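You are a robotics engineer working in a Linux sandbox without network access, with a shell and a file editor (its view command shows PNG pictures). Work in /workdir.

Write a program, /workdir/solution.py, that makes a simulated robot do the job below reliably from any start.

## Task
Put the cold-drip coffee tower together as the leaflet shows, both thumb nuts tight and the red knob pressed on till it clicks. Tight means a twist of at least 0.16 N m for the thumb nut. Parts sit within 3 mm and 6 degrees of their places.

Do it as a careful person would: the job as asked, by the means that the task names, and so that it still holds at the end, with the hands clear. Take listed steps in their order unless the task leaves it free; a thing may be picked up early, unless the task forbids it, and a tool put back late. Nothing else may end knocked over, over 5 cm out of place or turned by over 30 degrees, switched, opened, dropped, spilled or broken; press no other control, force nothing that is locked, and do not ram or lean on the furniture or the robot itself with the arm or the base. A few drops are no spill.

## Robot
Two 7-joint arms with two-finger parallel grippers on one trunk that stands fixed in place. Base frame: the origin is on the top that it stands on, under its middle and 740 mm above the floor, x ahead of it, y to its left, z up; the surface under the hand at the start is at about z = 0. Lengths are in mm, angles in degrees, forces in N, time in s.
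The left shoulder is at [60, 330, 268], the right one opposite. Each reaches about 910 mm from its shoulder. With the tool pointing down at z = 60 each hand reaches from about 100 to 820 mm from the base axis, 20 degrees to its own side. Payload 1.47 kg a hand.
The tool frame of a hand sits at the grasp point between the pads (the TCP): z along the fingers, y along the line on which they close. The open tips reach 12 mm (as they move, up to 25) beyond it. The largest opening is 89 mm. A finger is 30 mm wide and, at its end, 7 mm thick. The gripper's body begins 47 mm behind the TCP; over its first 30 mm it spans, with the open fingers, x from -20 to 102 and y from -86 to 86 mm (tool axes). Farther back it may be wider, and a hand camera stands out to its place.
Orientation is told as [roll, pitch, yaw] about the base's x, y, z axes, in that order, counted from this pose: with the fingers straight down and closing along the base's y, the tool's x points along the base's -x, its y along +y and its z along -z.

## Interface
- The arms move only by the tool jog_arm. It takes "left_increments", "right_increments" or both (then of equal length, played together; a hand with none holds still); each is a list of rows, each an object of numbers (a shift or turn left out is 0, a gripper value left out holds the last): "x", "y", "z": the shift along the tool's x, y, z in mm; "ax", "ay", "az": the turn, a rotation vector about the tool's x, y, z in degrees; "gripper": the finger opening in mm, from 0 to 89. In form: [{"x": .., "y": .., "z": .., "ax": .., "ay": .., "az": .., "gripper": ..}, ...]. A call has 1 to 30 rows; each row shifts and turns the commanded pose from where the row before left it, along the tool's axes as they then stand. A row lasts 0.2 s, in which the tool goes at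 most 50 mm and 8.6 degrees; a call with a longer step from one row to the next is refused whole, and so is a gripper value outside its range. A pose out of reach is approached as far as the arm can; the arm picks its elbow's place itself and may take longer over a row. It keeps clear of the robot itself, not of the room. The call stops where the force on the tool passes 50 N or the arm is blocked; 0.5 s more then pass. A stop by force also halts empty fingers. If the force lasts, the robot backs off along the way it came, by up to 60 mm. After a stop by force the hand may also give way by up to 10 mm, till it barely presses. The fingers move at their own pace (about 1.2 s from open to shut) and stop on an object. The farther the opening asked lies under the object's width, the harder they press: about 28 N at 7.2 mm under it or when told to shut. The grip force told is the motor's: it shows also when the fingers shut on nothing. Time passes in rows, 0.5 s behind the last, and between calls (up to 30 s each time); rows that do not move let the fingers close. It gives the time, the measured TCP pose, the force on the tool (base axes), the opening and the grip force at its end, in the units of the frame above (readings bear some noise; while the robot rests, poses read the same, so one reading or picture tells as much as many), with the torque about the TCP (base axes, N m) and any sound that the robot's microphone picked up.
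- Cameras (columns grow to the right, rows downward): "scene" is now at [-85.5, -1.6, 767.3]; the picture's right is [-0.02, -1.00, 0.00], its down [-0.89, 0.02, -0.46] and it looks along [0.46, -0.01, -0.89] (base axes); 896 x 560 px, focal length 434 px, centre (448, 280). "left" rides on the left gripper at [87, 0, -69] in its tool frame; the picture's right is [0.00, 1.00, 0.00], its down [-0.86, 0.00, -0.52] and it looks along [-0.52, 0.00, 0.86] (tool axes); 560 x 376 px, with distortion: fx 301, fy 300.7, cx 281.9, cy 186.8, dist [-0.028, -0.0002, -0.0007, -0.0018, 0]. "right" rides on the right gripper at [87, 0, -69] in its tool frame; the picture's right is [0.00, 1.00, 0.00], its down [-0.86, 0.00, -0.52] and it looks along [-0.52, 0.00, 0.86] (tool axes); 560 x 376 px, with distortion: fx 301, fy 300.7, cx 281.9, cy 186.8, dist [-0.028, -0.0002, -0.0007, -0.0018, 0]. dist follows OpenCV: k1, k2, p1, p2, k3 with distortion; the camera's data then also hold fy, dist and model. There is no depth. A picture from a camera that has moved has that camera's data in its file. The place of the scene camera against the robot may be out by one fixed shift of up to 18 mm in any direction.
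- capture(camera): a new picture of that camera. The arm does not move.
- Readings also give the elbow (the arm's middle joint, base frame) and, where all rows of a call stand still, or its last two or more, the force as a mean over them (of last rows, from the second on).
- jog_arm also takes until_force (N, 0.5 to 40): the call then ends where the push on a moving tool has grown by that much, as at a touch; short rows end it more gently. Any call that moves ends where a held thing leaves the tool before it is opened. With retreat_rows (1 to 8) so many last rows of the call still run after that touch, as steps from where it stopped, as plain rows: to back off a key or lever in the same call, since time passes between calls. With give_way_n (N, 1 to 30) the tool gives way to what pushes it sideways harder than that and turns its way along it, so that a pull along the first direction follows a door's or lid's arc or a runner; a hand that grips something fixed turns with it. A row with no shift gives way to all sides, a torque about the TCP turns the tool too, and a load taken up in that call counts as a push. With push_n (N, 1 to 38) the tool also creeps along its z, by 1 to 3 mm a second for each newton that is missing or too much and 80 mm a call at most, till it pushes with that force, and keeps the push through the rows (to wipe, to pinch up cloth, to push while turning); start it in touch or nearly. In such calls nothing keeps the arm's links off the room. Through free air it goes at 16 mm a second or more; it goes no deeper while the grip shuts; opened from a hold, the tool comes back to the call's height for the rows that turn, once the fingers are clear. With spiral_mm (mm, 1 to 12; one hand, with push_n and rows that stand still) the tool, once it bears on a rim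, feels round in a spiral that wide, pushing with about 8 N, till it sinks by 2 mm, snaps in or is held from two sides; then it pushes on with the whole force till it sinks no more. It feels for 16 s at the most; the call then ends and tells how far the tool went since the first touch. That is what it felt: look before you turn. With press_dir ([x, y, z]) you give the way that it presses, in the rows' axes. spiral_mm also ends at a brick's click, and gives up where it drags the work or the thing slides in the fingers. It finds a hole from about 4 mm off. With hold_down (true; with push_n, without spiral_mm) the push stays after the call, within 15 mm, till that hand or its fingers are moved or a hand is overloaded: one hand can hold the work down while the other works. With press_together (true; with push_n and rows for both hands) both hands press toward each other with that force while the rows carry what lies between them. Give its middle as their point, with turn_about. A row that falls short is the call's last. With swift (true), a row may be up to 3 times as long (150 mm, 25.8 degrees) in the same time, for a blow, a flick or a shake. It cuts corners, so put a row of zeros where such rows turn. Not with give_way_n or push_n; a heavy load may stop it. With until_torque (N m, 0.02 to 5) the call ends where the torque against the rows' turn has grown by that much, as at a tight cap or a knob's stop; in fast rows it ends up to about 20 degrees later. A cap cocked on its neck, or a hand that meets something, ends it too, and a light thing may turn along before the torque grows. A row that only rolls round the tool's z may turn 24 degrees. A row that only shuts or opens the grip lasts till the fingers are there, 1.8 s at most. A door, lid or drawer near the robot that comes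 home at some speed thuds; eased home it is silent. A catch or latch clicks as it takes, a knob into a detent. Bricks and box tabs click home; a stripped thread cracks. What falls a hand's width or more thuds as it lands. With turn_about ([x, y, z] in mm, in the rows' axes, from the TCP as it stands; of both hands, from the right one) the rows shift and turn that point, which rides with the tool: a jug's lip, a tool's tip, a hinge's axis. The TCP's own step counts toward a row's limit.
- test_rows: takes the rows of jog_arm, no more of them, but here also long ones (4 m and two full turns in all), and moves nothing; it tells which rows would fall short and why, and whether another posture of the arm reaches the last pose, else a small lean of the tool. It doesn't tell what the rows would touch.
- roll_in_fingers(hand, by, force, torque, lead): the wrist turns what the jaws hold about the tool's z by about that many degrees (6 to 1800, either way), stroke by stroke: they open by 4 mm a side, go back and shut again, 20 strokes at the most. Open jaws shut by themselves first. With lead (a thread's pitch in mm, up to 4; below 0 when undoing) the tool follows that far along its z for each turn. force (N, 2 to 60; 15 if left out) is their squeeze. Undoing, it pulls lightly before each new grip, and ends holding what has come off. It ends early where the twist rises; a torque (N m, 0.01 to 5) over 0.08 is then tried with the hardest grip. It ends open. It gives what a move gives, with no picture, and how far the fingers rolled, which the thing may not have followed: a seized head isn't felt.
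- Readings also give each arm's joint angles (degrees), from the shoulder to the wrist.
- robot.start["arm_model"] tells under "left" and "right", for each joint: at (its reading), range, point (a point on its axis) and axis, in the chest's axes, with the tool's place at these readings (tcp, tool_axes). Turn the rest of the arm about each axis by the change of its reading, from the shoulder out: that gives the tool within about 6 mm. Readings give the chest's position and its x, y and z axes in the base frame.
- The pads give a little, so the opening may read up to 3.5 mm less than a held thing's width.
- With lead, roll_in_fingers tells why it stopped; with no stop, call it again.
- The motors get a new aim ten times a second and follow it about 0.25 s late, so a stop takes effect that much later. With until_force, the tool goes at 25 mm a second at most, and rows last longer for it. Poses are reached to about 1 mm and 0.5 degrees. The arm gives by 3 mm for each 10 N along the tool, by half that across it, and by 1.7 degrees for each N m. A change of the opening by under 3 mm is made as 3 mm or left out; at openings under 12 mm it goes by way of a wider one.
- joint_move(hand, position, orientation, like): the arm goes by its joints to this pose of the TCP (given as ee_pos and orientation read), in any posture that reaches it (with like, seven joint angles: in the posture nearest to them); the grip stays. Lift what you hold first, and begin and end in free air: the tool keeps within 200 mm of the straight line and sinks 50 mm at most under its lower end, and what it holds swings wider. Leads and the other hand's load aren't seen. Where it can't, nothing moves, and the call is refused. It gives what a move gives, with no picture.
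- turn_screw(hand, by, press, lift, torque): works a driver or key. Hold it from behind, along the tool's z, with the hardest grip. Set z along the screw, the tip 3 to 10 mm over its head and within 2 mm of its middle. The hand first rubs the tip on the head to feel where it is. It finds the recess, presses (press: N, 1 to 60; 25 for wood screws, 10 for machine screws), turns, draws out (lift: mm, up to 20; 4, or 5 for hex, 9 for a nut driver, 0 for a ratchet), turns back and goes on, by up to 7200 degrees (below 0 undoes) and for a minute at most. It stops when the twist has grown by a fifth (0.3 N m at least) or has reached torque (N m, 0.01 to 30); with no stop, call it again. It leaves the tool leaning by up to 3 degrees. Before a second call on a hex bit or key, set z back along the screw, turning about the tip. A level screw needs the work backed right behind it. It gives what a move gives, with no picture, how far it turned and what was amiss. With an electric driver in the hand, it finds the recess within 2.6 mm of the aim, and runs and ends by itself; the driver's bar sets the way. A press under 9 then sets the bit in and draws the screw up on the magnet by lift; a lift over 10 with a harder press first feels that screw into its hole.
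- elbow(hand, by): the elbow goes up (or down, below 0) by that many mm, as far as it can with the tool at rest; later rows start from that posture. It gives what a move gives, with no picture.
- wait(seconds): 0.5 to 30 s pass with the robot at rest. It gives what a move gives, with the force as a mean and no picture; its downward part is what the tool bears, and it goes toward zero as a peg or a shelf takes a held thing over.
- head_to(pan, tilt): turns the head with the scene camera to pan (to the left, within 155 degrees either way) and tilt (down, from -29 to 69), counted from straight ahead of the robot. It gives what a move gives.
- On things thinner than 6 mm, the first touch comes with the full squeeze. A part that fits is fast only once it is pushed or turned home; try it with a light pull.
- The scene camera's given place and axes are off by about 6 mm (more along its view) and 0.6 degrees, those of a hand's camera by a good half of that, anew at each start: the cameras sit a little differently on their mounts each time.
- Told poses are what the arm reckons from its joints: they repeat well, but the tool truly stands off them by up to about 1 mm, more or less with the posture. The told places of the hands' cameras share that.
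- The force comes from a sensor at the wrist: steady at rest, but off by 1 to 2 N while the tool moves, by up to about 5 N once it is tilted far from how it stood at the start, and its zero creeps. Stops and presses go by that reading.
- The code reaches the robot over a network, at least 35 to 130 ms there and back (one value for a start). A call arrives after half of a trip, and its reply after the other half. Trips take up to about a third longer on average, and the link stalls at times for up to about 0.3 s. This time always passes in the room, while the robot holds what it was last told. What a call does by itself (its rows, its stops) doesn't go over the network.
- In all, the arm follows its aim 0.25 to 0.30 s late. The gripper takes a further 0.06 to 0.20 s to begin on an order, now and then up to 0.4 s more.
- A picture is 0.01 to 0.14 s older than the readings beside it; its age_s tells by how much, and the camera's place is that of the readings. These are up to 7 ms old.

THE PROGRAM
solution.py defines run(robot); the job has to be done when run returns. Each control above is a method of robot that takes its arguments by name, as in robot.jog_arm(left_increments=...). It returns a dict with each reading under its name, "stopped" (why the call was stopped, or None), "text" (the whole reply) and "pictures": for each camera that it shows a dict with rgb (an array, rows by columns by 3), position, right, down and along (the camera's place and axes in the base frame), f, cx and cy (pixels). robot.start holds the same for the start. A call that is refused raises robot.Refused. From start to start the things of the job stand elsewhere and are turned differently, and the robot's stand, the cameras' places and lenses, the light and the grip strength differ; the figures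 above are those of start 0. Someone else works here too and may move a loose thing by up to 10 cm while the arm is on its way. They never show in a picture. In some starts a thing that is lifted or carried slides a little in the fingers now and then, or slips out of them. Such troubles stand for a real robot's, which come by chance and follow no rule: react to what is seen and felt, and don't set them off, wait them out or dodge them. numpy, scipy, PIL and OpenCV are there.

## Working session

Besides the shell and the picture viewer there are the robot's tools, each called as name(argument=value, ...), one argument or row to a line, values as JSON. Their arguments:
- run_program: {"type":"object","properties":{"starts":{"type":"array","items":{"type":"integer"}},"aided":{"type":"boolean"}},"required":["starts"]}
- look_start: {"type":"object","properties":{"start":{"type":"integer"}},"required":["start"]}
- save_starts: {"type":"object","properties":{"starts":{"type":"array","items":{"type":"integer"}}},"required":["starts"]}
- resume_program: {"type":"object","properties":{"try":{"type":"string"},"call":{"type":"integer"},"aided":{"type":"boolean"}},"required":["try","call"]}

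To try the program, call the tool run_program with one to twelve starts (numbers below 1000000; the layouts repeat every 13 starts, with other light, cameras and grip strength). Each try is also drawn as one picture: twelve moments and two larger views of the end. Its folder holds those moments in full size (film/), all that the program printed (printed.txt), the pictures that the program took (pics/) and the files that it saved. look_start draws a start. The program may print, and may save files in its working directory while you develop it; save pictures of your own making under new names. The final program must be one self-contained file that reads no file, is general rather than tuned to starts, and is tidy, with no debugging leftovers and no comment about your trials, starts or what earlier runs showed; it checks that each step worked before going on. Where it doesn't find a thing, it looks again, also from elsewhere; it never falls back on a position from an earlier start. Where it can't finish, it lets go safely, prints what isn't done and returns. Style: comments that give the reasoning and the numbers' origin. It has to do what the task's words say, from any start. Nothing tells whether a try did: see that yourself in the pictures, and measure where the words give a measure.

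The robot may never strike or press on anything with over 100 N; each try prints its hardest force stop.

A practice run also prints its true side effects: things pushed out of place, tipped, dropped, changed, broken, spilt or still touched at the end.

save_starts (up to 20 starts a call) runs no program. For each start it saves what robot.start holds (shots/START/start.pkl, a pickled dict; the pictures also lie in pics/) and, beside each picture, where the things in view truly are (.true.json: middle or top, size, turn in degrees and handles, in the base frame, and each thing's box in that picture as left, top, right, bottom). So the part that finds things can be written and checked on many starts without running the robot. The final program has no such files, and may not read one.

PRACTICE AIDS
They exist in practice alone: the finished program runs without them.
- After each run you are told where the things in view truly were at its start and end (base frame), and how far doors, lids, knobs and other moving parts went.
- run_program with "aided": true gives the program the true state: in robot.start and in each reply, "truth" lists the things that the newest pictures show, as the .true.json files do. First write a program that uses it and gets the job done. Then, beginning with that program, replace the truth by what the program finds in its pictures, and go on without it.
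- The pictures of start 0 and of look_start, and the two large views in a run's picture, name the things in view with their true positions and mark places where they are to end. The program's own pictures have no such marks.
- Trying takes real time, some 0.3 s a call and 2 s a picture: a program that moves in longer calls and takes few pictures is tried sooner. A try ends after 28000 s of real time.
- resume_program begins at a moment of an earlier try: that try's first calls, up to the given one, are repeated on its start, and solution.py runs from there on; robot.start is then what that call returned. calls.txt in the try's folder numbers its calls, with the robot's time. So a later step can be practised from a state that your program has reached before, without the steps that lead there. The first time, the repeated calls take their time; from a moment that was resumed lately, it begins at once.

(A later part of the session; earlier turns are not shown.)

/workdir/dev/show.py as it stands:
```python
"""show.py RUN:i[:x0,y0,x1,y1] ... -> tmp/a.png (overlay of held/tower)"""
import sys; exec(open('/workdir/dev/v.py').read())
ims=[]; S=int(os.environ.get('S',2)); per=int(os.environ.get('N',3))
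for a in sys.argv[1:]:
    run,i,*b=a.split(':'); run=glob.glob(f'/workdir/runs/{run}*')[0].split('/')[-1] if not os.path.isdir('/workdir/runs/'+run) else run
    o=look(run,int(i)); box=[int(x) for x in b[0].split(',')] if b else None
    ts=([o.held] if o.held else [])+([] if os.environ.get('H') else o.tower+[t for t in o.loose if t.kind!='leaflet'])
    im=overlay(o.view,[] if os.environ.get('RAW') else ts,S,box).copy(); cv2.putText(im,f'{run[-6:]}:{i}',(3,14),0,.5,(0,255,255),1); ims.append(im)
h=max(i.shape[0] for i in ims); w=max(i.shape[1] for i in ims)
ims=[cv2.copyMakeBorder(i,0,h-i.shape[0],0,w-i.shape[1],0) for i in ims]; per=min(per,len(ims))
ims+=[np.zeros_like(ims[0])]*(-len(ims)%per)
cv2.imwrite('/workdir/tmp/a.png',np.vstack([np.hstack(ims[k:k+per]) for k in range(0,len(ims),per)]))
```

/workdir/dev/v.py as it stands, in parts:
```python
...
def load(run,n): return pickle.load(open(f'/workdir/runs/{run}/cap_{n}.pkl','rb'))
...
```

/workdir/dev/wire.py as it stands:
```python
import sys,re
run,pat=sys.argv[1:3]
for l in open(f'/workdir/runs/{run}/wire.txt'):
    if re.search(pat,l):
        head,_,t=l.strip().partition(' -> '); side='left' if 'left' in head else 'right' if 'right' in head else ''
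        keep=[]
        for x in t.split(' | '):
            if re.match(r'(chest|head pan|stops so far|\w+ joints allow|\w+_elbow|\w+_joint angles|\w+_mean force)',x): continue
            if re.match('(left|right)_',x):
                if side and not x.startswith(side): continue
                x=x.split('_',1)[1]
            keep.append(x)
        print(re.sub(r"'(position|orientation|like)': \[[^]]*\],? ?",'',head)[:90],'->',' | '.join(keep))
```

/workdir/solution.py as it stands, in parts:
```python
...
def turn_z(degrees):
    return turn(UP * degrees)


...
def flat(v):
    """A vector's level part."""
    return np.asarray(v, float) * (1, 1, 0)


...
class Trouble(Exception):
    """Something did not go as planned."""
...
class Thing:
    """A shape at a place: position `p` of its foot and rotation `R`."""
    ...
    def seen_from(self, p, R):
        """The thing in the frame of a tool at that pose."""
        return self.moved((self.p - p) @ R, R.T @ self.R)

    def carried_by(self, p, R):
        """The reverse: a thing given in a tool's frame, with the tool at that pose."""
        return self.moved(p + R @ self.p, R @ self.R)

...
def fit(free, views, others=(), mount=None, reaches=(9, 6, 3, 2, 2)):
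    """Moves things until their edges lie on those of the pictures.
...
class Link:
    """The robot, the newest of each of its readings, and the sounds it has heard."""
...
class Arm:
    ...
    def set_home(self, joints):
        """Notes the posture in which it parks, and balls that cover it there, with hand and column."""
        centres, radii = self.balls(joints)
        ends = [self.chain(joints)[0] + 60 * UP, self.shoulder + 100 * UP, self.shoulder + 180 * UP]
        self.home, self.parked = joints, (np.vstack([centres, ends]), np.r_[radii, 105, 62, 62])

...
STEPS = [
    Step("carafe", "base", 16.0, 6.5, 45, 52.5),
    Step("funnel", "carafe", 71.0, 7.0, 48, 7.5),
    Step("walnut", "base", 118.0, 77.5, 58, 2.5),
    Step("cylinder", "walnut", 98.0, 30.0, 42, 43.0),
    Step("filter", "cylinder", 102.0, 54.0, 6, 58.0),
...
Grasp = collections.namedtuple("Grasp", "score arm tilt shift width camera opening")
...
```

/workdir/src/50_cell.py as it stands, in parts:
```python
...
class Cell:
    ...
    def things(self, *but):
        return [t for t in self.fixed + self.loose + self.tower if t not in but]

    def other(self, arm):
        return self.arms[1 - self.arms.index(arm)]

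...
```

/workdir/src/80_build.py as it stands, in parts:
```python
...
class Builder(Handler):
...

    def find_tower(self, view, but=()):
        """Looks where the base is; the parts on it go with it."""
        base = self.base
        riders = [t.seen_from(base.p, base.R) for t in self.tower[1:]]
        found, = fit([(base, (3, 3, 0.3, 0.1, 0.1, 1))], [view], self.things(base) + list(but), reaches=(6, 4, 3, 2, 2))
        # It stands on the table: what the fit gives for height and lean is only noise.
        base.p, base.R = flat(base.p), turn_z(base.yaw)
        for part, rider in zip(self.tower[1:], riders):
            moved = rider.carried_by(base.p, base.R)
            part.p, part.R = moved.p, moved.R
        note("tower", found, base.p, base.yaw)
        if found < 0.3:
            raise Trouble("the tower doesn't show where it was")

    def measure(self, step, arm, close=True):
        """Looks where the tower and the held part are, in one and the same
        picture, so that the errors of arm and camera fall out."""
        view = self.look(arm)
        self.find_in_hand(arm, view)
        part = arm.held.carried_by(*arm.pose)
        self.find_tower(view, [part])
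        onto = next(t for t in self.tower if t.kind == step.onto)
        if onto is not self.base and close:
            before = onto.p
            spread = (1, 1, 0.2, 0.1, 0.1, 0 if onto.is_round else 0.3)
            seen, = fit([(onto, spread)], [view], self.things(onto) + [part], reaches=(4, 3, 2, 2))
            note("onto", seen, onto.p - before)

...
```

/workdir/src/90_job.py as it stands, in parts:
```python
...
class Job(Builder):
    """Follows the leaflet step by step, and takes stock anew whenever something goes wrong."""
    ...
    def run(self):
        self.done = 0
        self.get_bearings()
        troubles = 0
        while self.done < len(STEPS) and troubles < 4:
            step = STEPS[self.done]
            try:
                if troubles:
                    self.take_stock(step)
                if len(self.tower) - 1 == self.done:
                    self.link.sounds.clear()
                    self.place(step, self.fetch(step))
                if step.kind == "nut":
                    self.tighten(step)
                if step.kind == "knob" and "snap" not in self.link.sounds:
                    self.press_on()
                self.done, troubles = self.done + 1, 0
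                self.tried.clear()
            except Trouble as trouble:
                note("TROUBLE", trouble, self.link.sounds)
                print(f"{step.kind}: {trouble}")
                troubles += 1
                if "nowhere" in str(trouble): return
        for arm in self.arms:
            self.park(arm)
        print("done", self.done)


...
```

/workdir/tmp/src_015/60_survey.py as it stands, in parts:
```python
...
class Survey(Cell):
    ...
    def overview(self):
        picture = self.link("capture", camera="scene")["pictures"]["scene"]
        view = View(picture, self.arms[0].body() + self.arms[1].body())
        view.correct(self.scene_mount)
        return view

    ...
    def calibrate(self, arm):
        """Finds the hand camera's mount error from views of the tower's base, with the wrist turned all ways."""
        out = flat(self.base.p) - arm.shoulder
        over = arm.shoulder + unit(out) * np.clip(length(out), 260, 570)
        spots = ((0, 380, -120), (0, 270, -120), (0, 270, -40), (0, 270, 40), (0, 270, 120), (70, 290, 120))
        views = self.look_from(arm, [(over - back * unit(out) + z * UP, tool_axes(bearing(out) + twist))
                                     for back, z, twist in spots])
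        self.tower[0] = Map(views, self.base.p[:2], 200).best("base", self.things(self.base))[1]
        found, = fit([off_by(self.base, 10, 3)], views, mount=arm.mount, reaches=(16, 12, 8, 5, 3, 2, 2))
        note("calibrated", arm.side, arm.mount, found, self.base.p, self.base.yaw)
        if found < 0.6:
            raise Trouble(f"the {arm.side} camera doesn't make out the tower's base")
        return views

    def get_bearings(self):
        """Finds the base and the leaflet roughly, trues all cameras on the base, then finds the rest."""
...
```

```bash
cd /workdir && python3 - <<'EOF'
def sub(path, old, new, count=1):
    s=open(path).read()
    assert old in s, (path, old)
    open(path,'w').write(s.replace(old,new,count))
B='src/80_build.py'
s=open(B).read()
a=s.index('    def find_tower'); b=s.index('    def measure')
s=s[:a]+'''    def find_tower(self, view, but=()):
        """Looks where the base is. If that view shows too little of it, the scene camera is asked."""
        base, others = self.base.moved(self.base.p), self.things(self.base) + list(but)
        found, = fit([(base, (3, 3, 0.3, 0.1, 0.1, 1))], [view], others, reaches=(6, 4, 3, 2, 2))
        note("tower", found, base.p, base.yaw)
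        if found > 0.3:
            self.move_tower(base)
        elif fit([(base, (3, 3, 0.3, 0.1, 0.1, 1))], [self.overview()], others, reaches=(3, 2, 2))[0] < 0.3:
            raise Trouble("the tower doesn't show where it was")

'''+s[b:]
open(B,'w').write(s)
sub('src/50_cell.py','''    def other(self, arm):''','''    def move_tower(self, base):
        """Notes a new place of the base, flat on the table; the parts on it go with it."""
        riders = [part.seen_from(self.base.p, self.base.R) for part in self.tower]
        for part, rider in zip(self.tower, riders):
            moved = rider.carried_by(flat(base.p), turn_z(base.yaw))
            part.p, part.R = moved.p, moved.R

    def other(self, arm):''')
sub('src/60_survey.py','''        note("calibrated",''','''        self.move_tower(self.base.moved(self.base.p))
        note("calibrated",''')
sub('src/90_job.py','''        self.done = 0
        self.get_bearings()
        troubles = 0
''','''        self.done = 0
        self.get_bearings()
        self.build()

    def build(self):
        troubles = 0
''')
sub('src/90_job.py','''            step = STEPS[self.done]
''','''            step = STEPS[self.done]
            note("STEP", self.done, troubles)
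''')
EOF
cat > dev/hook.py <<'EOF'


# ======== dev hooks
import sys, pickle, traceback, time, copy, base64
np.set_printoptions(precision=2, suppress=True, linewidth=200)
NAMES={'tower base':'base','glass carafe':'carafe','drip funnel':'funnel','walnut shelf':'walnut','grounds cylinder':'cylinder','stemmed filter':'filter','spreader dish':'dish','beech shelf':'beech','water tank':'tank','drip valve':'valve','tank lid':'lid','thumb nut':'nut','valve knob':'knob','draining holder':'holder','leaflet':'leaflet'}
JOB=[]; LOG=[]; LOOKS=[]; CALLS=[0]; START=[]; RESUME=None
pk=lambda ts:[(t.kind,t.p,t.R) for t in ts]
def save_state(name):
    j=JOB[0]
    pickle.dump(dict(start=START[0],now={k:v for k,v in j.link.now.items() if k not in('pictures','truth')},calls=CALLS[0],loose=pk(j.loose),tower=pk(j.tower),done=j.done,scene=j.scene_mount,table=j.table,room=j.room,
        arms=[dict(mount=a.mount,home=a.home,aim=a.aim,lost=pk([a.lost])[0] if a.lost else None,held=pk([a.held])[0] if a.held else None,grasp=a.grasp._replace(arm=None)._asdict() if a.grasp else None) for a in j.arms]),open(f'state_{name}_call{CALLS[0]}.pkl','wb'))
def load_state(s,robot):
    class F: start=s['start']
    j=Job(F); j.link.robot=robot; j.link.now.update(s['now']); T=lambda x:Thing(x[0],x[1],R=x[2]) if x else None
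    j.loose,j.tower=[T(x) for x in s['loose']],[T(x) for x in s['tower']]; j.done,j.scene_mount,j.table,j.room=s['done'],s['scene'],s['table'],s['room']
    for a,d in zip(j.arms,s['arms']):
        a.mount,a.aim,a.lost,a.held=d['mount'],d['aim'],T(d['lost']),T(d['held']); a.set_home(d['home'])
        a.grasp=Grasp(**{k:d['grasp'].get(k,0) for k in Grasp._fields})._replace(arm=a) if d['grasp'] else None
    CALLS[0]=s['calls']; START[:]=[s['start']]
    return j
def note(*a):
    j=JOB[0]
    if a[0]=='STEP': save_state('%02d'%a[1]+('t%d'%a[2] if a[2] else ''))
    LOG[0].write('%.0f #%d '%(j.link.now['t'],len(LOOKS)-1)+' '.join(('%.2f'%x if isinstance(x,float) else str(np.array(x,float)) if isinstance(x,tuple) else str(x)) for x in a).replace('\n',' | ')+'\n'); LOG[0].flush()
_call=Link.__call__
def _logged(self,control,**kw):
    r=_call(self,control,**kw); CALLS[0]+=1
    LOG[1].write('%s %s -> %s\n'%(control,{k:(len(v) if k.endswith('increments') else v) for k,v in kw.items()},r.get('text','').replace('\n',' | ')[:2000]))
    if control=='capture':
        j=JOB[0]; c=kw['camera']; pic=dict(r['pictures'][c]); name='look_%03d'%len(LOOKS); LOOKS.append(name)
        cv2.imwrite(name+'.png',pic.pop('rgb')[:,:,::-1])
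        arm=[a for a in j.arms if a.side==c]
        pickle.dump(dict(pic=pic,camera=c,state={k:v for k,v in self.now.items() if k not in('pictures','truth')},truth=r.get('truth'),loose=pk(j.loose),tower=pk(j.tower),scene=j.scene_mount.copy(),
            mount=arm[0].mount.copy() if arm else None,cam=arm[0].camera if arm else None,held=pk([arm[0].held])[0] if arm and arm[0].held else None),open(name+'.pkl','wb'))
    return r
Link.__call__=_logged
_init=Job.__init__
def _i(self,robot):
    JOB.append(self); s=dict(robot.start); s.pop('truth',None)
    s['pictures']={c:{k:v for k,v in p.items() if k!='rgb'} for c,p in s['pictures'].items()}; START.append(s)
    _init(self,robot)
Job.__init__=_i
_run=run
def main(robot):
    if RESUME: load_state(pickle.loads(base64.b64decode(RESUME)),robot).build()
    else: _run(robot)
def run(robot):
    LOG.extend([open('log.txt','w'),open('wire.txt','w')]); t0=time.process_time()
    try: main(robot)
    except Exception:
        LOG[0].write(traceback.format_exc()); print(traceback.format_exc()[-300:])
    note('END cpu',time.process_time()-t0)
    for f in LOG: f.close()
EOF
cat > build.sh <<'EOF'
#!/bin/sh
# sh build.sh [dev [STATE.pkl|- [EXTRA.py]]]
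cd /workdir
if [ "$1" = dev ]; then cat src/*.py dev/hook.py > solution.py
  if [ -n "$2" ] && [ "$2" != - ]; then echo "RESUME='$(base64 -w0 $2)'" >> solution.py; fi
  if [ -n "$3" ]; then cat $3 >> solution.py; fi
else cat src/*.py | python3 dev/strip.py > solution.py; fi
python3 -m py_compile solution.py
EOF
sh build.sh dev && time python3 dev/t_plan.py 0 2 3 2>&1 | tail; head -5 runs/015_start139/calls.txt
```

```text
0 41s cara:l 9/4, funn:r 10/5, waln:l 9/2, cyli:l 10/8, filt:r(15) 9->370,180, filt:l 10/8, dish:l 10/8, beec:r 9/7, nut:l(-15) 9/8, nut:r 10/8, tank:r(-15) 9/8, valv:r 10/8, lid:l 10/8, knob:l 9/8
2 39s cara:l 10/5, funn:l 9/6, waln:l 9/2, cyli:l(-15) 9/8, filt:r 10/8, dish:r 9/8, tank:l(15) 9->400,120, beec:l[20] 9/8, nut:r 10/8, nut:r(-15) 9/8, tank:l 10/8, valv:r 9/8, lid:r(-30) 9/8, knob:r 10/8
3 53s cara:l 9/3, funn:r 9/4, waln:r 9/2, cyli:r 10/7, filt:r(-15) 9->310,0, filt:l 10/7, dish:r 10/7, beec:r 10/7, nut:l 9/8, nut:l 10/7, tank:l(15) 8/8, valv:l 9/8, lid:r 9/7, knob:r 9/7
1 1.4 s jog_arm
2 2.8 s jog_arm
3 5.0 s joint_move
4 7.1 s joint_move
5 10.6 s joint_move
real	2m14.674s
user	1m37.333s
sys	0m0.529s
```

run_program(
  starts=[143,145,146,148],
  aided=true,
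)

```text
start 143: the program ran to its end; ended at 1264 s after 700 calls; force stops 0; side effects: none; picture: runs/017_start143/film.png
truly, at the start (base frame, mm): tower base middle [350.0, 20.0, 109.0], turned -1.0 degrees; glass carafe middle [299.0, 352.0, 31.0], turned 104.0 degrees; drip funnel middle [331.0, -119.0, 9.0], turned -163.0 degrees; walnut shelf middle [419.0, 277.0, 5.0], turned -105.0 degrees; grounds cylinder middle [365.0, 130.0, 29.0], turned -6.0 degrees; stemmed filter middle [88.0, 128.0, 36.0], turned -76.0 degrees; spreader dish middle [197.0, -19.0, 8.0], turned -46.0 degrees; beech shelf middle [294.0, -271.0, 5.0], turned -128.0 degrees; water tank middle [200.0, -283.0, 39.0], turned -125.0 degrees; drip valve middle [416.0, -207.0, 60.0], turned -115.0 degrees; tank lid middle [171.0, -132.0, 8.0], turned 64.0 degrees; thumb nut middle [152.0, 199.0, 9.0], turned 23.0 degrees; thumb nut middle [527.0, -265.0, 9.0], turned -122.0 degrees; valve knob middle [275.0, 144.0, 8.0], turned -122.0 degrees; draining holder middle [433.0, -171.0, 16.0], turned -115.0 degrees; leaflet middle [655.0, 76.0, 133.0], turned -100.0 degrees
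truly, at the end (base frame, mm): tower base middle [349.0, 20.0, 109.0], turned 0.0 degrees; glass carafe middle [350.0, 19.0, 47.0], turned 60.0 degrees; drip funnel middle [351.0, 20.0, 80.0], turned -173.0 degrees; walnut shelf middle [350.0, 20.0, 123.0], turned 180.0 degrees; grounds cylinder middle [350.0, 20.0, 127.0], turned -10.0 degrees; stemmed filter middle [351.0, 20.0, 138.0], turned 166.0 degrees; spreader dish middle [350.0, 20.0, 158.0], turned -18.0 degrees; beech shelf middle [350.0, 20.0, 201.0], turned 179.0 degrees; water tank middle [350.0, 19.0, 225.0], turned -95.0 degrees; drip valve middle [351.0, 19.0, 232.0], turned -85.0 degrees; tank lid middle [351.0, 19.0, 265.0], turned 90.0 degrees; thumb nut middle [291.0, 20.0, 215.0], turned 4.0 degrees; thumb nut middle [407.0, 19.0, 215.0], turned -103.0 degrees; valve knob middle [351.0, 19.0, 284.0], turned -127.0 degrees
nut: the nut isn't down on the shelf
nut: the nut doesn't seem to sit right
done 13

start 145: the program ran to its end; ended at 1203 s after 706 calls; force stops 0; side effects: none; picture: runs/017_start145/film.png
truly, at the start (base frame, mm): tower base middle [290.0, -49.0, 109.0], turned -78.0 degrees; glass carafe middle [382.0, 110.0, 31.0], turned 47.0 degrees; drip funnel middle [350.0, 250.0, 9.0], turned -114.0 degrees; walnut shelf middle [517.0, 233.0, 5.0], turned 141.0 degrees; grounds cylinder middle [155.0, 163.0, 29.0], turned 25.0 degrees; stemmed filter middle [235.0, 158.0, 36.0], turned -159.0 degrees; spreader dish middle [77.0, -85.0, 8.0], turned 74.0 degrees; beech shelf middle [288.0, -239.0, 5.0], turned -101.0 degrees; water tank middle [239.0, -224.0, 39.0], turned 38.0 degrees; drip valve middle [382.0, -288.0, 60.0], turned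 -89.0 degrees; tank lid middle [126.0, -209.0, 8.0], turned 131.0 degrees; thumb nut middle [436.0, -104.0, 9.0], turned -25.0 degrees; thumb nut middle [235.0, -370.0, 9.0], turned -43.0 degrees; valve knob middle [428.0, -153.0, 8.0], turned -4.0 degrees; draining holder middle [381.0, -248.0, 16.0], turned -89.0 degrees; leaflet middle [619.0, -145.0, 133.0], turned -85.0 degrees
truly, at the end (base frame, mm): tower base middle [291.0, -49.0, 109.0], turned -78.0 degrees; glass carafe middle [291.0, -49.0, 47.0], turned 32.0 degrees; drip funnel middle [291.0, -50.0, 80.0], turned -139.0 degrees; walnut shelf middle [291.0, -49.0, 123.0], turned 102.0 degrees; grounds cylinder middle [291.0, -49.0, 127.0], turned 21.0 degrees; stemmed filter middle [292.0, -48.0, 138.0], turned 175.0 degrees; spreader dish middle [292.0, -48.0, 158.0], turned 43.0 degrees; beech shelf middle [292.0, -50.0, 201.0], turned -78.0 degrees; water tank middle [292.0, -50.0, 225.0], turned 68.0 degrees; drip valve middle [293.0, -50.0, 232.0], turned -49.0 degrees; tank lid middle [293.0, -49.0, 265.0], turned 159.0 degrees; thumb nut middle [304.0, -106.0, 215.0], turned -37.0 degrees; thumb nut middle [279.0, 7.0, 215.0], turned 7.0 degrees; valve knob middle [293.0, -50.0, 284.0], turned 16.0 degrees
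cylinder: the cylinder doesn't seem to sit right
lid: the fingers didn't close on the lid
done 13

start 146: the program ran to its end; ended at 1191 s after 664 calls; force stops 0; side effects: none; picture: runs/017_start146/film.png
truly, at the start (base frame, mm): tower base middle [500.0, 71.0, 109.0], turned 55.0 degrees; glass carafe middle [317.0, 186.0, 31.0], turned -153.0 degrees; drip funnel middle [625.0, -135.0, 9.0], turned 82.0 degrees; walnut shelf middle [265.0, -24.0, 5.0], turned -3.0 degrees; grounds cylinder middle [151.0, 60.0, 29.0], turned -113.0 degrees; stemmed filter middle [278.0, -247.0, 36.0], turned 18.0 degrees; spreader dish middle [257.0, 96.0, 8.0], turned 149.0 degrees; beech shelf middle [492.0, -144.0, 5.0], turned -161.0 degrees; water tank middle [777.0, 20.0, 39.0], turned 75.0 degrees; drip valve middle [714.0, 137.0, 60.0], turned -5.0 degrees; tank lid middle [715.0, -79.0, 8.0], turned 116.0 degrees; thumb nut middle [631.0, 6.0, 9.0], turned -94.0 degrees; thumb nut middle [294.0, -113.0, 9.0], turned -120.0 degrees; valve knob middle [618.0, -78.0, 8.0], turned 83.0 degrees; leaflet middle [431.0, 357.0, 133.0], turned -3.0 degrees; draining holder middle [675.0, 140.0, 16.0], turned -5.0 degrees
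truly, at the end (base frame, mm): tower base middle [501.0, 71.0, 109.0], turned 55.0 degrees; glass carafe middle [501.0, 71.0, 47.0], turned -99.0 degrees; drip funnel middle [502.0, 72.0, 80.0], turned 52.0 degrees; walnut shelf middle [500.0, 70.0, 123.0], turned 55.0 degrees; grounds cylinder middle [501.0, 71.0, 127.0], turned -151.0 degrees; spreader dish middle [501.0, 71.0, 158.0], turned 119.0 degrees; beech shelf middle [501.0, 71.0, 201.0], turned -125.0 degrees; water tank middle [500.0, 70.0, 225.0], turned 65.0 degrees; drip valve middle [501.0, 70.0, 232.0], turned -15.0 degrees; tank lid middle [501.0, 70.0, 265.0], turned 136.0 degrees; thumb nut middle [467.0, 23.0, 215.0], turned -114.0 degrees; thumb nut middle [534.0, 118.0, 215.0], turned -101.0 degrees; valve knob middle [501.0, 70.0, 284.0], turned 103.0 degrees
carafe: the fingers didn't close on the carafe
done 13

start 148: the program ran to its end; ended at 1151 s after 635 calls; force stops 0; side effects: none; picture: runs/017_start148/film.png
truly, at the start (base frame, mm): tower base middle [340.0, 189.0, 109.0], turned -88.0 degrees; drip funnel middle [225.0, 271.0, 9.0], turned 179.0 degrees; walnut shelf middle [464.0, 215.0, 5.0], turned 104.0 degrees; grounds cylinder middle [489.0, 489.0, 29.0], turned -30.0 degrees; stemmed filter middle [370.0, 462.0, 36.0], turned -168.0 degrees; spreader dish middle [288.0, 372.0, 8.0], turned -132.0 degrees; beech shelf middle [287.0, -55.0, 5.0], turned -78.0 degrees; water tank middle [364.0, 364.0, 39.0], turned -112.0 degrees; drip valve middle [388.0, -30.0, 60.0], turned -92.0 degrees; tank lid middle [134.0, -65.0, 8.0], turned -25.0 degrees; thumb nut middle [459.0, 97.0, 9.0], turned 6.0 degrees; thumb nut middle [147.0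, 233.0, 9.0], turned -125.0 degrees; valve knob middle [57.0, 129.0, 8.0], turned -98.0 degrees; draining holder middle [389.0, 10.0, 16.0], turned -92.0 degrees; leaflet middle [659.0, 146.0, 133.0], turned -82.0 degrees
truly, at the end (base frame, mm): tower base middle [340.0, 189.0, 109.0], turned -88.0 degrees; glass carafe middle [339.0, 189.0, 47.0], turned 168.0 degrees; drip funnel middle [339.0, 190.0, 80.0], turned 99.0 degrees; walnut shelf middle [340.0, 189.0, 123.0], turned 92.0 degrees; grounds cylinder middle [341.0, 189.0, 127.0], turned -85.0 degrees; stemmed filter middle [341.0, 188.0, 138.0], turned 148.0 degrees; spreader dish middle [342.0, 188.0, 158.0], turned -177.0 degrees; beech shelf middle [339.0, 190.0, 201.0], turned -88.0 degrees; water tank middle [340.0, 190.0, 225.0], turned -147.0 degrees; drip valve middle [340.0, 190.0, 232.0], turned -72.0 degrees; tank lid middle [340.0, 190.0, 265.0], turned 30.0 degrees; thumb nut middle [341.0, 131.0, 215.0], turned 1.0 degrees; thumb nut middle [338.0, 247.0, 215.0], turned -164.0 degrees; valve knob middle [340.0, 190.0, 284.0], turned -53.0 degrees
done 13
```

```bash
cd /workdir; for r in runs/017*; do echo == $r; grep -E 'TROUBLE|END|seat\?|nut |press|pull' $r/log.txt | cut -c1-150; done; echo; grep -E 'stroke' runs/017_start143/log.txt | cut -c1-130
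```

```text
== runs/017_start143
129 #23 found walnut 0.91 [420.  277.5   0. ] 76.00
129 #23 found nut 0.82 [152.5 200.    0. ] 0.00
129 #23 found nut 0.81 [ 525. -265.    0.] 0.00
129 #23 refined walnut 0.83 [419.07 277.57   0.01] 75.30
129 #23 refined nut 0.47 [152.21 199.83   0.  ] -0.00
129 #23 refined nut 0.61 [ 525.45 -266.07    0.02] -0.00
278 #35 plan walnut left [ 0.   0.  58.  75.3 78. ] 8.79 True
621 #69 plan nut left [-15.   0.  24. 310.  44.] 8.68 True
785 #76 pull 8 True 135.93 [-1.33 -0.06 -0.02] [-0.1 -0.4  0.4] [ 0.03  0.02 -0.15]
787 #76 pulled [0.2 0.5 0.8] [0.07 0.   0.2 ]
791 #77 nut 0.38 [-58.17   0.69 205.36]
791 #77 TROUBLE the nut isn't down on the shelf []
812 #81 seat? 0.67 [-1.06 -0.04 -5.29] 0.38
834 #82 pull 1 True 137.65 [-0.08  0.   -0.12] [-0.8 -0.8  0.7] [ 0.04 -0.09 -0.07]
836 #82 pulled [-0.6 -0.6  0.7] [ 0.02 -0.1   0.19]
840 #83 nut 0.57 [-58.29  -0.35 205.57]
840 #83 plan nut right [ 0.  0. 24. 10. 44.] 9.73 True
887 #89 TROUBLE the nut doesn't seem to sit right []
910 #93 seat? 0.63 [ 0.96  0.47 -0.47] 0.06
1014 #94 pull 8 True 135.31 [0.03 0.04 0.58] [0.4 0.  0.7] [ 0.01  0.04 -0.19]
1016 #94 pulled [ 0.7 -0.4  0.6] [-0.02  0.03  0.27]
1020 #95 nut 0.62 [ 58.02  -0.22 206.11]
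1239 #119 press 12 [ 0.65 -0.37 -0.38] []
1244 #119 press 20 [ 0.95 -0.87 -0.28] []
1250 #119 press 30 [ 1.25 -1.67 -0.08] []
1256 #119 press 40 [ 2.35 -2.87 -1.28] ['snap']
1264 #119 END cpu 166.31
== runs/017_start145
124 #23 found walnut 0.85 [517.5 232.5   0. ] 142.00
124 #23 found nut 0.89 [ 435.  -102.5    0. ] 0.00
124 #23 found nut 0.83 [ 235. -370.    0.] 0.00
124 #23 refined walnut 0.88 [517.31 233.81   0.35] 140.62
124 #23 refined nut 0.65 [ 436.   -103.16    0.02] -0.00
124 #23 refined nut 0.57 [ 235.58 -369.72    0.  ] 0.00
265 #35 plan walnut left [  0.     0.    58.   320.67  78.  ] 9.46 True
382 #47 TROUBLE the cylinder doesn't seem to sit right []
407 #51 seat? 0.68 [-0.89  2.06  0.84] 0.23
601 #73 plan nut right [ 0.  0. 24. 40. 44.] 9.80 True
747 #80 pull 8 True 122.53 [ 0.49 -1.03  0.28] [ 0.3 -0.1 -0.7] [ 0.01  0.06 -0.11]
749 #80 pulled [ 0.5 -0.7 -0.8] [0.07 0.08 0.14]
753 #81 nut 0.62 [-58.42   0.1  206.22]
753 #81 plan nut right [-15.   0.  24. 350.  44.] 8.80 True
893 #88 pull 8 True 121.10 [-0.53  0.43 -0.52] [-0.3  0.5 -0.7] [-0.04  0.02 -0.14]
895 #88 pulled [ 0.3  0.3 -1. ] [-0.06  0.05  0.14]
899 #89 nut 0.70 [ 58.2   -0.27 205.49]
1028 #103 TROUBLE the fingers didn't close on the lid []
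1192 #126 press 12 [1.03 0.17 0.61] []
1197 #126 press 20 [ 0.93  0.37 -0.79] ['snap']
1202 #126 END cpu 164.40
== runs/017_start146
103 #22 found walnut 0.94 [265. -25.   0.] -2.00
103 #22 found nut 0.90 [630.    7.5   0. ] 0.00
103 #22 found nut 0.86 [ 295.  -112.5    0. ] 0.00
103 #22 refined walnut 0.84 [264.69 -24.76   0.13] -2.56
103 #22 refined nut 0.42 [631.82   6.35   0.02] 0.00
103 #22 refined nut 0.50 [ 294.24 -113.08    0.01] 0.00
145 #24 TROUBLE the fingers didn't close on the carafe []
212 #36 refined walnut 0.88 [265.63 -24.33   0.08] -2.61
212 #36 refined nut 0.57 [631.47   6.73  -0.05] 0.00
212 #36 refined nut 0.56 [ 293.29 -113.74   -0.03] 0.00
350 #48 plan walnut right [ 0.    0.   58.   -2.61 78.  ] 9.09 True
674 #82 plan nut left [  0.   0.  24. 330.  44.] 8.81 True
820 #89 pull 8 True 123.11 [-0.42 -0.15 -0.52] [ 0.2 -0.5  0.3] [ 0.07  0.03 -0.18]
822 #89 pulled [ 0.2 -0.1  0.5] [0.04 0.01 0.16]
826 #90 nut 0.64 [-58.1    0.4  206.14]
826 #90 plan nut left [  0.   0.  24. 300.  44.] 9.57 True
968 #97 pull 8 True 123.67 [-0.44 -0.22 -0.72] [-0.1 -0.5  0.2] [ 0.15  0.02 -0.16]
970 #97 pulled [ 0.3 -0.4  0.3] [0.09 0.05 0.11]
974 #98 nut 0.60 [ 57.87   0.3  206.29]
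1180 #122 press 12 [0.59 0.66 0.51] []
1186 #122 press 20 [ 0.49  0.26 -0.49] ['snap']
1191 #122 END cpu 196.50
== runs/017_start148
121 #23 found walnut 0.94 [462.5 215.    0. ] 104.00
121 #23 found nut 0.89 [457.5  97.5   0. ] 0.00
121 #23 found nut 0.87 [147.5 232.5   0. ] 0.00
121 #23 refined walnut 0.83 [463.79 215.54   0.19] 103.68
121 #23 refined nut 0.66 [458.57  97.05  -0.02] 0.00
121 #23 refined nut 0.64 [147.85 233.93  -0.05] 0.00
328 #39 plan walnut right [  0.     0.    58.   103.68  78.  ] 8.15 True
602 #70 plan nut right [ 0.  0. 24. 50. 44.] 9.14 True
752 #77 pull 8 True 137.03 [ 0.42 -0.12  0.38] [ 0.6  0.4 -0.2] [ 0.02 -0.04 -0.06]
754 #77 pulled [ 0.1 -0.1 -0.1] [-0.01 -0.02  0.32]
758 #78 nut 0.71 [-58.24  -0.14 205.79]
758 #78 plan nut left [-30.   0.  24. 310.  44.] 8.60 True
927 #85 pull 9 True 134.99 [0.14 0.47 0.08] [-0.3  0.3  1.2] [-0.02 -0.04 -0.1 ]
929 #85 pulled [-0.1 -0.1  0.9] [ 0.01 -0.03  0.26]
933 #86 nut 0.68 [ 58.12   0.35 205.88]
1141 #110 press 12 [ 0.36 -0.56 -0.71] []
1146 #110 press 20 [ 0.36 -0.36 -1.41] ['snap']
1151 #110 END cpu 173.86

699 #76 stroke 0 False -138.13 [-0.23  0.24 -0.92] [-0.3 -0.1  0.6] [0.04 0.03 0.03]
710 #76 stroke 1 False -138.51 [-1.33  0.34 -0.52] [-3.8  2.1  3. ] [0.02 0.03 0.02]
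722 #76 stroke 2 False -138.32 [-1.23  0.34 -0.62] [-4.3  1.9  3.2] [-0.01  0.05  0.02]
733 #76 stroke 3 False -138.53 [-1.13  0.34 -1.02] [-3.2  1.4  1. ] [0.   0.03 0.02]
744 #76 stroke 4 False -138.35 [-1.03  0.44 -0.62] [-4.4  1.4  1.3] [0.01 0.09 0.02]
756 #76 stroke 5 False -138.27 [-0.63  0.14 -1.02] [-3.6  0.7  1. ] [0.02 0.05 0.02]
766 #76 stroke 6 False -137.90 [-0.13 -0.26 -0.22] [-0.5  0.5  0.3] [0.03 0.02 0.02]
777 #76 stroke 7 True -99.90 [-0.53  0.34 -1.02] [2.2 0.1 0.5] [ 0.05  0.07 -0.12]
828 #82 stroke 0 True 137.26 [0.92 0.   0.48] [-0.5  0.1  0.8] [ 0.08 -0.08 -0.08]
928 #94 stroke 0 False -138.18 [ 0.53  0.64 -0.62] [0.1 0.1 1. ] [-0.03  0.04  0.01]
939 #94 stroke 1 False -138.30 [-0.27  0.44 -1.12] [-2.7  0.6  1. ] [0.06 0.02 0.02]
951 #94 stroke 2 False -138.41 [ 0.93  0.54 -0.72] [2.2 2.2 0.4] [0.04 0.03 0.02]
962 #94 stroke 3 False -138.08 [ 0.53  0.54 -0.82] [0.1 0.2 3.4] [0.05 0.06 0.03]
973 #94 stroke 4 False -138.43 [ 1.23  0.54 -1.02] [2.6 1.  0.5] [ 0.03 -0.1   0.02]
984 #94 stroke 5 False -138.45 [ 0.33  0.44 -1.22] [ 0.  -0.2  0.5] [ 0.   -0.03 -0.01]
995 #94 stroke 6 False -138.43 [ 0.33  0.24 -1.22] [ 2.9 -0.5  0.7] [0.01 0.03 0.02]
1006 #94 stroke 7 True -98.43 [ 0.03  0.54 -0.52] [-0.3  1.2  0.7] [ 0.    0.08 -0.16]
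```

View /workdir/runs/017_start145/film.png

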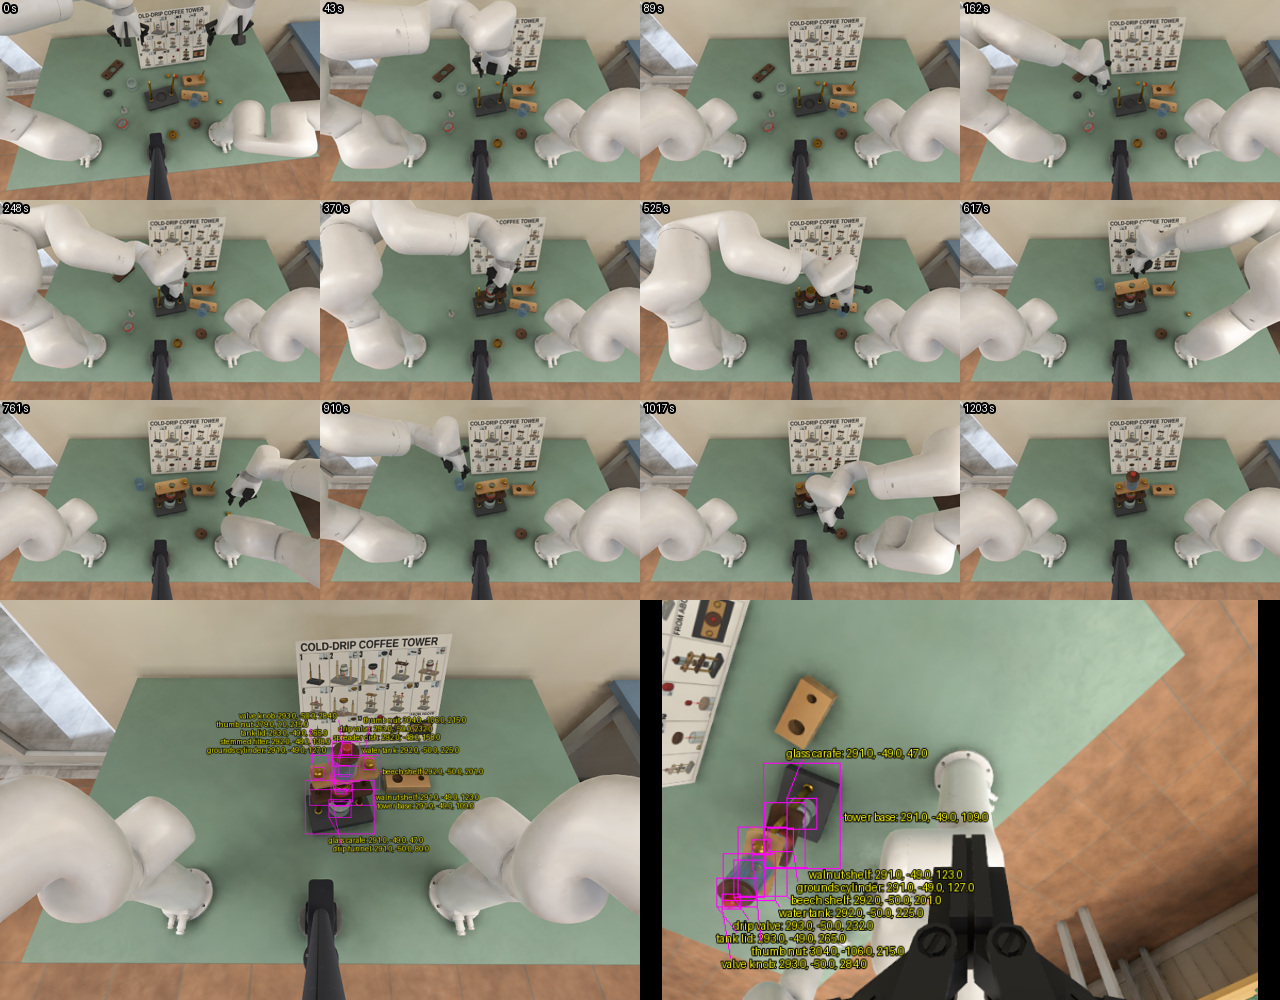

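```bash
cd /workdir && for r in runs/015_start13[059]; do echo == $r; awk '/ pull /{printf "%s ",$4} / stroke .* True/{printf "\n[stop@%s] ",$6}' $r/log.txt; echo; done; python3 - <<'EOF'
exec(open('/workdir/dev/v.py').read())
for i in (75,76,77,78,81,82,83,89,93,94,95):
    d=pickle.load(open(f'/workdir/runs/017_start143/look_{i:03d}.pkl','rb'))
    print(i,[(t['centre'],t['yaw']) for t in d['truth'] if 'nut' in t['name'] and t['centre'][2]>100])
EOF
grep -E -B7 'TROUBLE' runs/017_start14[356]/log.txt | grep -v -E 'found|refined' | cut -c6-170
```

```text
== runs/015_start130

[stop@84.91] -0.04 0.04 -0.01 0.01 0.02 0.00 0.02 0.00 0.00 0.01 0.00 0.02 0.03 0.02 0.02 0.02 0.00 0.02 0.02 0.02 0.02 0.00 0.01 0.01 0.03 0.03 -0.01 0.03 0.02 0.01 
[stop@5.69] -0.02 0.02 0.04 0.08 0.02 0.14 0.05 0.18 0.11 0.05 0.16 0.13 0.23 0.00 0.16 0.01 0.09 0.06 -0.04 0.15 0.18 0.19 0.18 0.19 0.12 0.09 0.07 0.06 0.00 0.01 
[stop@119.99] -0.05 0.13 0.10 0.07 0.07 0.04 0.00 -0.01 0.11 0.25 
[stop@93.26] -0.02 0.04 0.04 0.06 0.04 0.05 0.07 0.06 0.04 0.06 0.07 0.06 0.05 0.07 0.04 0.07 0.07 0.07 0.06 0.08 0.04 0.06 0.05 0.08 0.05 0.06 0.06 0.08 0.06 0.05 
[stop@27.71] -0.01 -0.01 0.01 -0.01 0.00 0.02 0.00 0.00 0.00 0.00 0.00 0.04 0.08 0.19 0.15 0.20 0.21 0.18 0.10 0.16 0.15 0.08 0.02 0.03 0.04 0.08 0.17 0.17 0.14 0.17 
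[stop@119.43] -0.13 0.17 0.17 0.12 0.10 -0.03 0.11 0.20 0.25 
== runs/015_start135

[stop@77.32] -0.01 0.05 0.07 0.05 0.08 0.07 0.08 0.10 0.07 0.08 0.09 0.08 0.08 0.10 0.09 0.11 0.12 0.08 0.10 0.09 0.10 0.11 0.10 0.10 0.10 0.10 0.08 0.09 0.08 0.10 
[stop@92.13] -0.02 0.03 0.02 0.03 0.03 0.01 0.03 0.02 0.02 0.02 0.03 0.01 0.02 0.02 0.02 0.03 0.00 0.03 0.04 0.02 0.04 0.02 0.03 0.03 0.02 0.02 0.03 0.03 0.12 -0.02 
[stop@115.21] 0.08 0.28 
[stop@58.28] -0.01 0.05 0.05 0.06 0.04 0.06 0.06 0.07 0.07 0.07 0.09 0.09 0.08 0.08 0.07 0.09 0.08 0.07 0.06 0.05 0.08 0.06 0.08 0.10 0.09 0.06 0.06 0.07 0.07 0.06 
[stop@50.97] 0.03 0.02 0.02 0.03 0.02 0.03 0.05 0.03 0.04 0.13 0.16 0.18 0.12 0.13 0.09 0.14 0.26 
== runs/015_start139

[stop@35.23] -0.03 0.03 0.06 0.05 0.05 0.05 0.05 0.06 0.07 0.07 0.09 0.07 0.09 0.05 0.07 0.04 0.06 0.07 0.06 0.05 0.06 0.06 0.07 0.06 0.07 0.05 0.06 0.04 0.06 0.06 
[stop@73.83] 0.00 0.02 0.03 0.01 0.04 0.02 0.07 0.15 0.16 0.17 0.08 0.25 
[stop@101.22] -0.01 0.03 0.04 0.05 0.04 0.06 0.07 0.06 0.05 0.08 0.06 0.07 0.06 0.05 0.05 0.08 0.04 0.06 0.07 0.05 0.07 0.06 0.05 0.09 0.06 0.05 -0.02 0.07 0.08 0.06 
[stop@-4.68] -0.03 0.04 0.09 0.10 0.15 0.17 0.10 0.08 0.10 0.09 0.02 0.13 0.20 0.04 0.17 0.24 
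75 [([350.0, 20.0, 123.0], 179.0), ([292.0, 21.0, 221.0], 19.0)]
76 [([350.0, 20.0, 123.0], 179.0), ([292.0, 21.0, 221.0], 19.0)]
77 [([350.0, 20.0, 123.0], 180.0), ([291.0, 20.0, 215.0], 4.0)]
78 [([350.0, 20.0, 123.0], 180.0), ([291.0, 20.0, 215.0], 4.0)]
81 [([350.0, 20.0, 123.0], 180.0), ([291.0, 20.0, 215.0], 4.0)]
82 [([350.0, 20.0, 123.0], 180.0), ([291.0, 20.0, 215.0], 4.0)]
83 [([350.0, 20.0, 123.0], 180.0), ([291.0, 20.0, 215.0], 4.0)]
89 [([350.0, 20.0, 123.0], 180.0), ([291.0, 20.0, 215.0], 4.0), ([407.0, 19.0, 221.0], -88.0)]
93 [([350.0, 20.0, 123.0], 180.0), ([291.0, 20.0, 215.0], 4.0), ([407.0, 19.0, 221.0], -88.0)]
94 [([350.0, 20.0, 123.0], 180.0), ([291.0, 20.0, 215.0], 4.0), ([407.0, 19.0, 221.0], -88.0)]
95 [([350.0, 20.0, 123.0], 180.0), ([291.0, 20.0, 215.0], 4.0), ([407.0, 19.0, 215.0], -103.0)]
017_start143/log.txt-744 #76 stroke 4 False -138.35 [-1.03  0.44 -0.62] [-4.4  1.4  1.3] [0.01 0.09 0.02]
017_start143/log.txt-756 #76 stroke 5 False -138.27 [-0.63  0.14 -1.02] [-3.6  0.7  1. ] [0.02 0.05 0.02]
017_start143/log.txt-766 #76 stroke 6 False -137.90 [-0.13 -0.26 -0.22] [-0.5  0.5  0.3] [0.03 0.02 0.02]
017_start143/log.txt-777 #76 stroke 7 True -99.90 [-0.53  0.34 -1.02] [2.2 0.1 0.5] [ 0.05  0.07 -0.12]
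017_start143/log.txt-785 #76 pull 8 True 135.93 [-1.33 -0.06 -0.02] [-0.1 -0.4  0.4] [ 0.03  0.02 -0.15]
017_start143/log.txt-787 #76 pulled [0.2 0.5 0.8] [0.07 0.   0.2 ]
017_start143/log.txt-791 #77 nut 0.38 [-58.17   0.69 205.36]
017_start143/log.txt:791 #77 TROUBLE the nut isn't down on the shelf []

017_start143/log.txt-871 #88 in hand [1.04 0.92 0.2  0.89] [ 0.02 -0.01 -0.02] [-0.01  0.    0.  ]
017_start143/log.txt-871 #88 tower 0.66 [349.45  19.2   -0.01] -0.10
017_start143/log.txt-874 #88   line 0 [ 0.11 -0.09  0.27] 0.00
017_start143/log.txt-876 #88 down True 3.73 [408.5  20.3 244.6] [-0.4 -0.4  0.2]
017_start143/log.txt-882 #88 down True 0.03 [407.6  19.6 240.9] [2.8 2.7 0.2]
017_start143/log.txt-887 #89 tower 0.80 [349.55  18.72   0.01] 0.10
017_start143/log.txt-887 #89 check 0.39 [ 58.63   1.12 210.96] 0.20
017_start143/log.txt:887 #89 TROUBLE the nut doesn't seem to sit right []

017_start145/log.txt-359 #46 tower 0.57 [290.9  -49.69   0.08] 102.32
017_start145/log.txt-359 #46 onto 0.69 [-0.25  0.4   0.03]
017_start145/log.txt-368 #46   line 2 [-0.19  0.22  0.02] 0.00
017_start145/log.txt-370 #46 down True 27.49 [294.3 -55.6 192.4] [-0.1  1.3  0.7]
017_start145/log.txt-376 #46 down True -0.55 [292.7 -53.3 164.4] [0.4 0.4 1.2]
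017_start145/log.txt-382 #47 tower 0.53 [291.54 -50.76  -0.02] 102.74
017_start145/log.txt-382 #47 check 0.65 [ 3.41  1.07 97.48] 0.26
017_start145/log.txt:382 #47 TROUBLE the cylinder doesn't seem to sit right []

017_start145/log.txt-994 #100   line 2 [ 0.09 -0.48  0.33] 0.00
017_start145/log.txt-1000 #100 down True -0.33 [292.1 -49.5 290.3] [ 0.4  0.3 -0.3]
017_start145/log.txt-1005 #101 tower 0.94 [290.2  -48.99   0.  ] 101.78
017_start145/log.txt-1005 #101 check 0.69 [ -2.4   -1.06 178.08] 0.43
017_start145/log.txt-1005 #101 STEP 11 0
017_start145/log.txt-1005 #101 plan lid right [-30.   0.  56.  60.  76.] 8.63 True
017_start145/log.txt-1017 #103 hover 0.61 [ 125.93 -209.74   -0.09] -0.00
017_start145/log.txt:1028 #103 TROUBLE the fingers didn't close on the lid []

017_start146/log.txt-103 #22 STEP 0 0
017_start146/log.txt-103 #22 plan carafe right [ 0.  0. 45. 60. 65.] 9.18 True
017_start146/log.txt-132 #24 hover 0.57 [316.24 184.72   0.03] 0.00
017_start146/log.txt:145 #24 TROUBLE the fingers didn't close on the carafe []
```

```bash
cd /workdir && python3 dev/wire.py 017_start145 't: 102[0-9]\.' | cut -c1-330; python3 dev/wire.py 017_start146 't: 1(3[3-9]|4[0-5])\.' | cut -c1-330; sed -n '/plan cylinder/,/TROUBLE/p' runs/017_start145/log.txt | cut -c1-150; S=3 N=3 python3 dev/show.py 017_start145:44:170,90,400,330 017_start145:46:170,90,400,330 017_start145:47:170,60,400,300
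```

```text
jog_arm {'until_force': 4.0, 'right_increments': 19} -> t: 1023.4 | ee_pos: [131.4, -200.9, 28.5] | orientation: [0.1, -30.2, -119.8] | force: [-0.7, 1.0, 0.0] | wrist_torque: [-0.17, -0.1, 0.13] | grip_width: 75.7 | gripper_force: 0.0
jog_arm {'right_increments': 1} -> t: 1024.8 | ee_pos: [131.3, -200.9, 28.5] | orientation: [0.1, -30.2, -119.8] | force: [-0.9, 1.1, -0.2] | wrist_torque: [-0.18, -0.12, 0.14] | grip_width: 45.5 | gripper_force: 0.0
jog_arm {'right_increments': 1} -> t: 1026.2 | ee_pos: [131.3, -200.9, 28.5] | orientation: [0.1, -30.2, -119.8] | force: [-0.8, 1.0, -0.1] | wrist_torque: [-0.17, -0.11, 0.14] | grip_width: 75.7 | gripper_force: 0.2
jog_arm {'right_increments': 7} -> t: 1028.2 | ee_pos: [150.4, -167.8, 102.0] | orientation: [0.1, -29.9, -119.9] | force: [-0.9, 1.1, -0.3] | wrist_torque: [-0.2, -0.11, 0.14] | grip_width: 75.7 | gripper_force: 0.0
jog_arm {'right_increments': 2} -> t: 135.7 | ee_pos: [316.6, 184.6, 159.0] | orientation: [-0.1, 0.0, -120.0] | force: [0.0, 0.0, -0.1] | wrist_torque: [0.0, 0.0, 0.01] | grip_width: 64.8 | gripper_force: 0.0
jog_arm {'until_force': 4.0, 'right_increments': 20} -> t: 140.3 | ee_pos: [316.4, 184.6, 76.2] | orientation: [-0.1, 0.0, -120.0] | force: [0.2, 0.1, 0.1] | wrist_torque: [-0.01, 0.02, 0.0] | grip_width: 64.8 | gripper_force: 0.0
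jog_arm {'right_increments': 1} -> t: 141.7 | ee_pos: [316.4, 184.6, 76.2] | orientation: [-0.1, 0.0, -120.0] | force: [0.1, -0.1, 0.1] | wrist_torque: [0.02, 0.01, 0.0] | grip_width: 34.6 | gripper_force: 0.1
jog_arm {'right_increments': 1} -> t: 143.2 | ee_pos: [316.4, 184.6, 76.1] | orientation: [-0.1, 0.0, -120.0] | force: [0.3, 0.0, 0.1] | wrist_torque: [0.0, 0.05, 0.0] | grip_width: 64.8 | gripper_force: 0.0
jog_arm {'right_increments': 7} -> t: 145.2 | ee_pos: [316.5, 184.7, 158.8] | orientation: [-0.1, 0.0, -120.0] | force: [0.1, -0.1, -0.2] | wrist_torque: [0.01, 0.01, -0.01] | grip_width: 64.8 | gripper_force: 0.0
322 #41 plan cylinder left [-15.   0.  42. 300.  62.] 8.89 True
331 #43 hover 0.87 [154.79 163.88  -0.51] 0.00
341 #44 held 0.78 [10.44  0.1  66.52] 41.60
343 #44 place [-15.   0.  42. 300.  54.] 7.84
350 #45 in hand [0.9  0.77 0.19 0.74] [0.05 0.05 0.02] [ 0.04 -0.06 -0.  ]
350 #45 tower 0.56 [291.05 -50.07  -0.01] 102.46
359 #46 in hand [0.92 0.8  0.23 0.76] [ 0.06 -0.03  0.  ] [-0.01 -0.1  -0.  ]
359 #46 tower 0.57 [290.9  -49.69   0.08] 102.32
359 #46 onto 0.69 [-0.25  0.4   0.03]
368 #46   line 2 [-0.19  0.22  0.02] 0.00
370 #46 down True 27.49 [294.3 -55.6 192.4] [-0.1  1.3  0.7]
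376 #46 down True -0.55 [292.7 -53.3 164.4] [0.4 0.4 1.2]
382 #47 tower 0.53 [291.54 -50.76  -0.02] 102.74
382 #47 check 0.65 [ 3.41  1.07 97.48] 0.26
382 #47 TROUBLE the cylinder doesn't seem to sit right []
```

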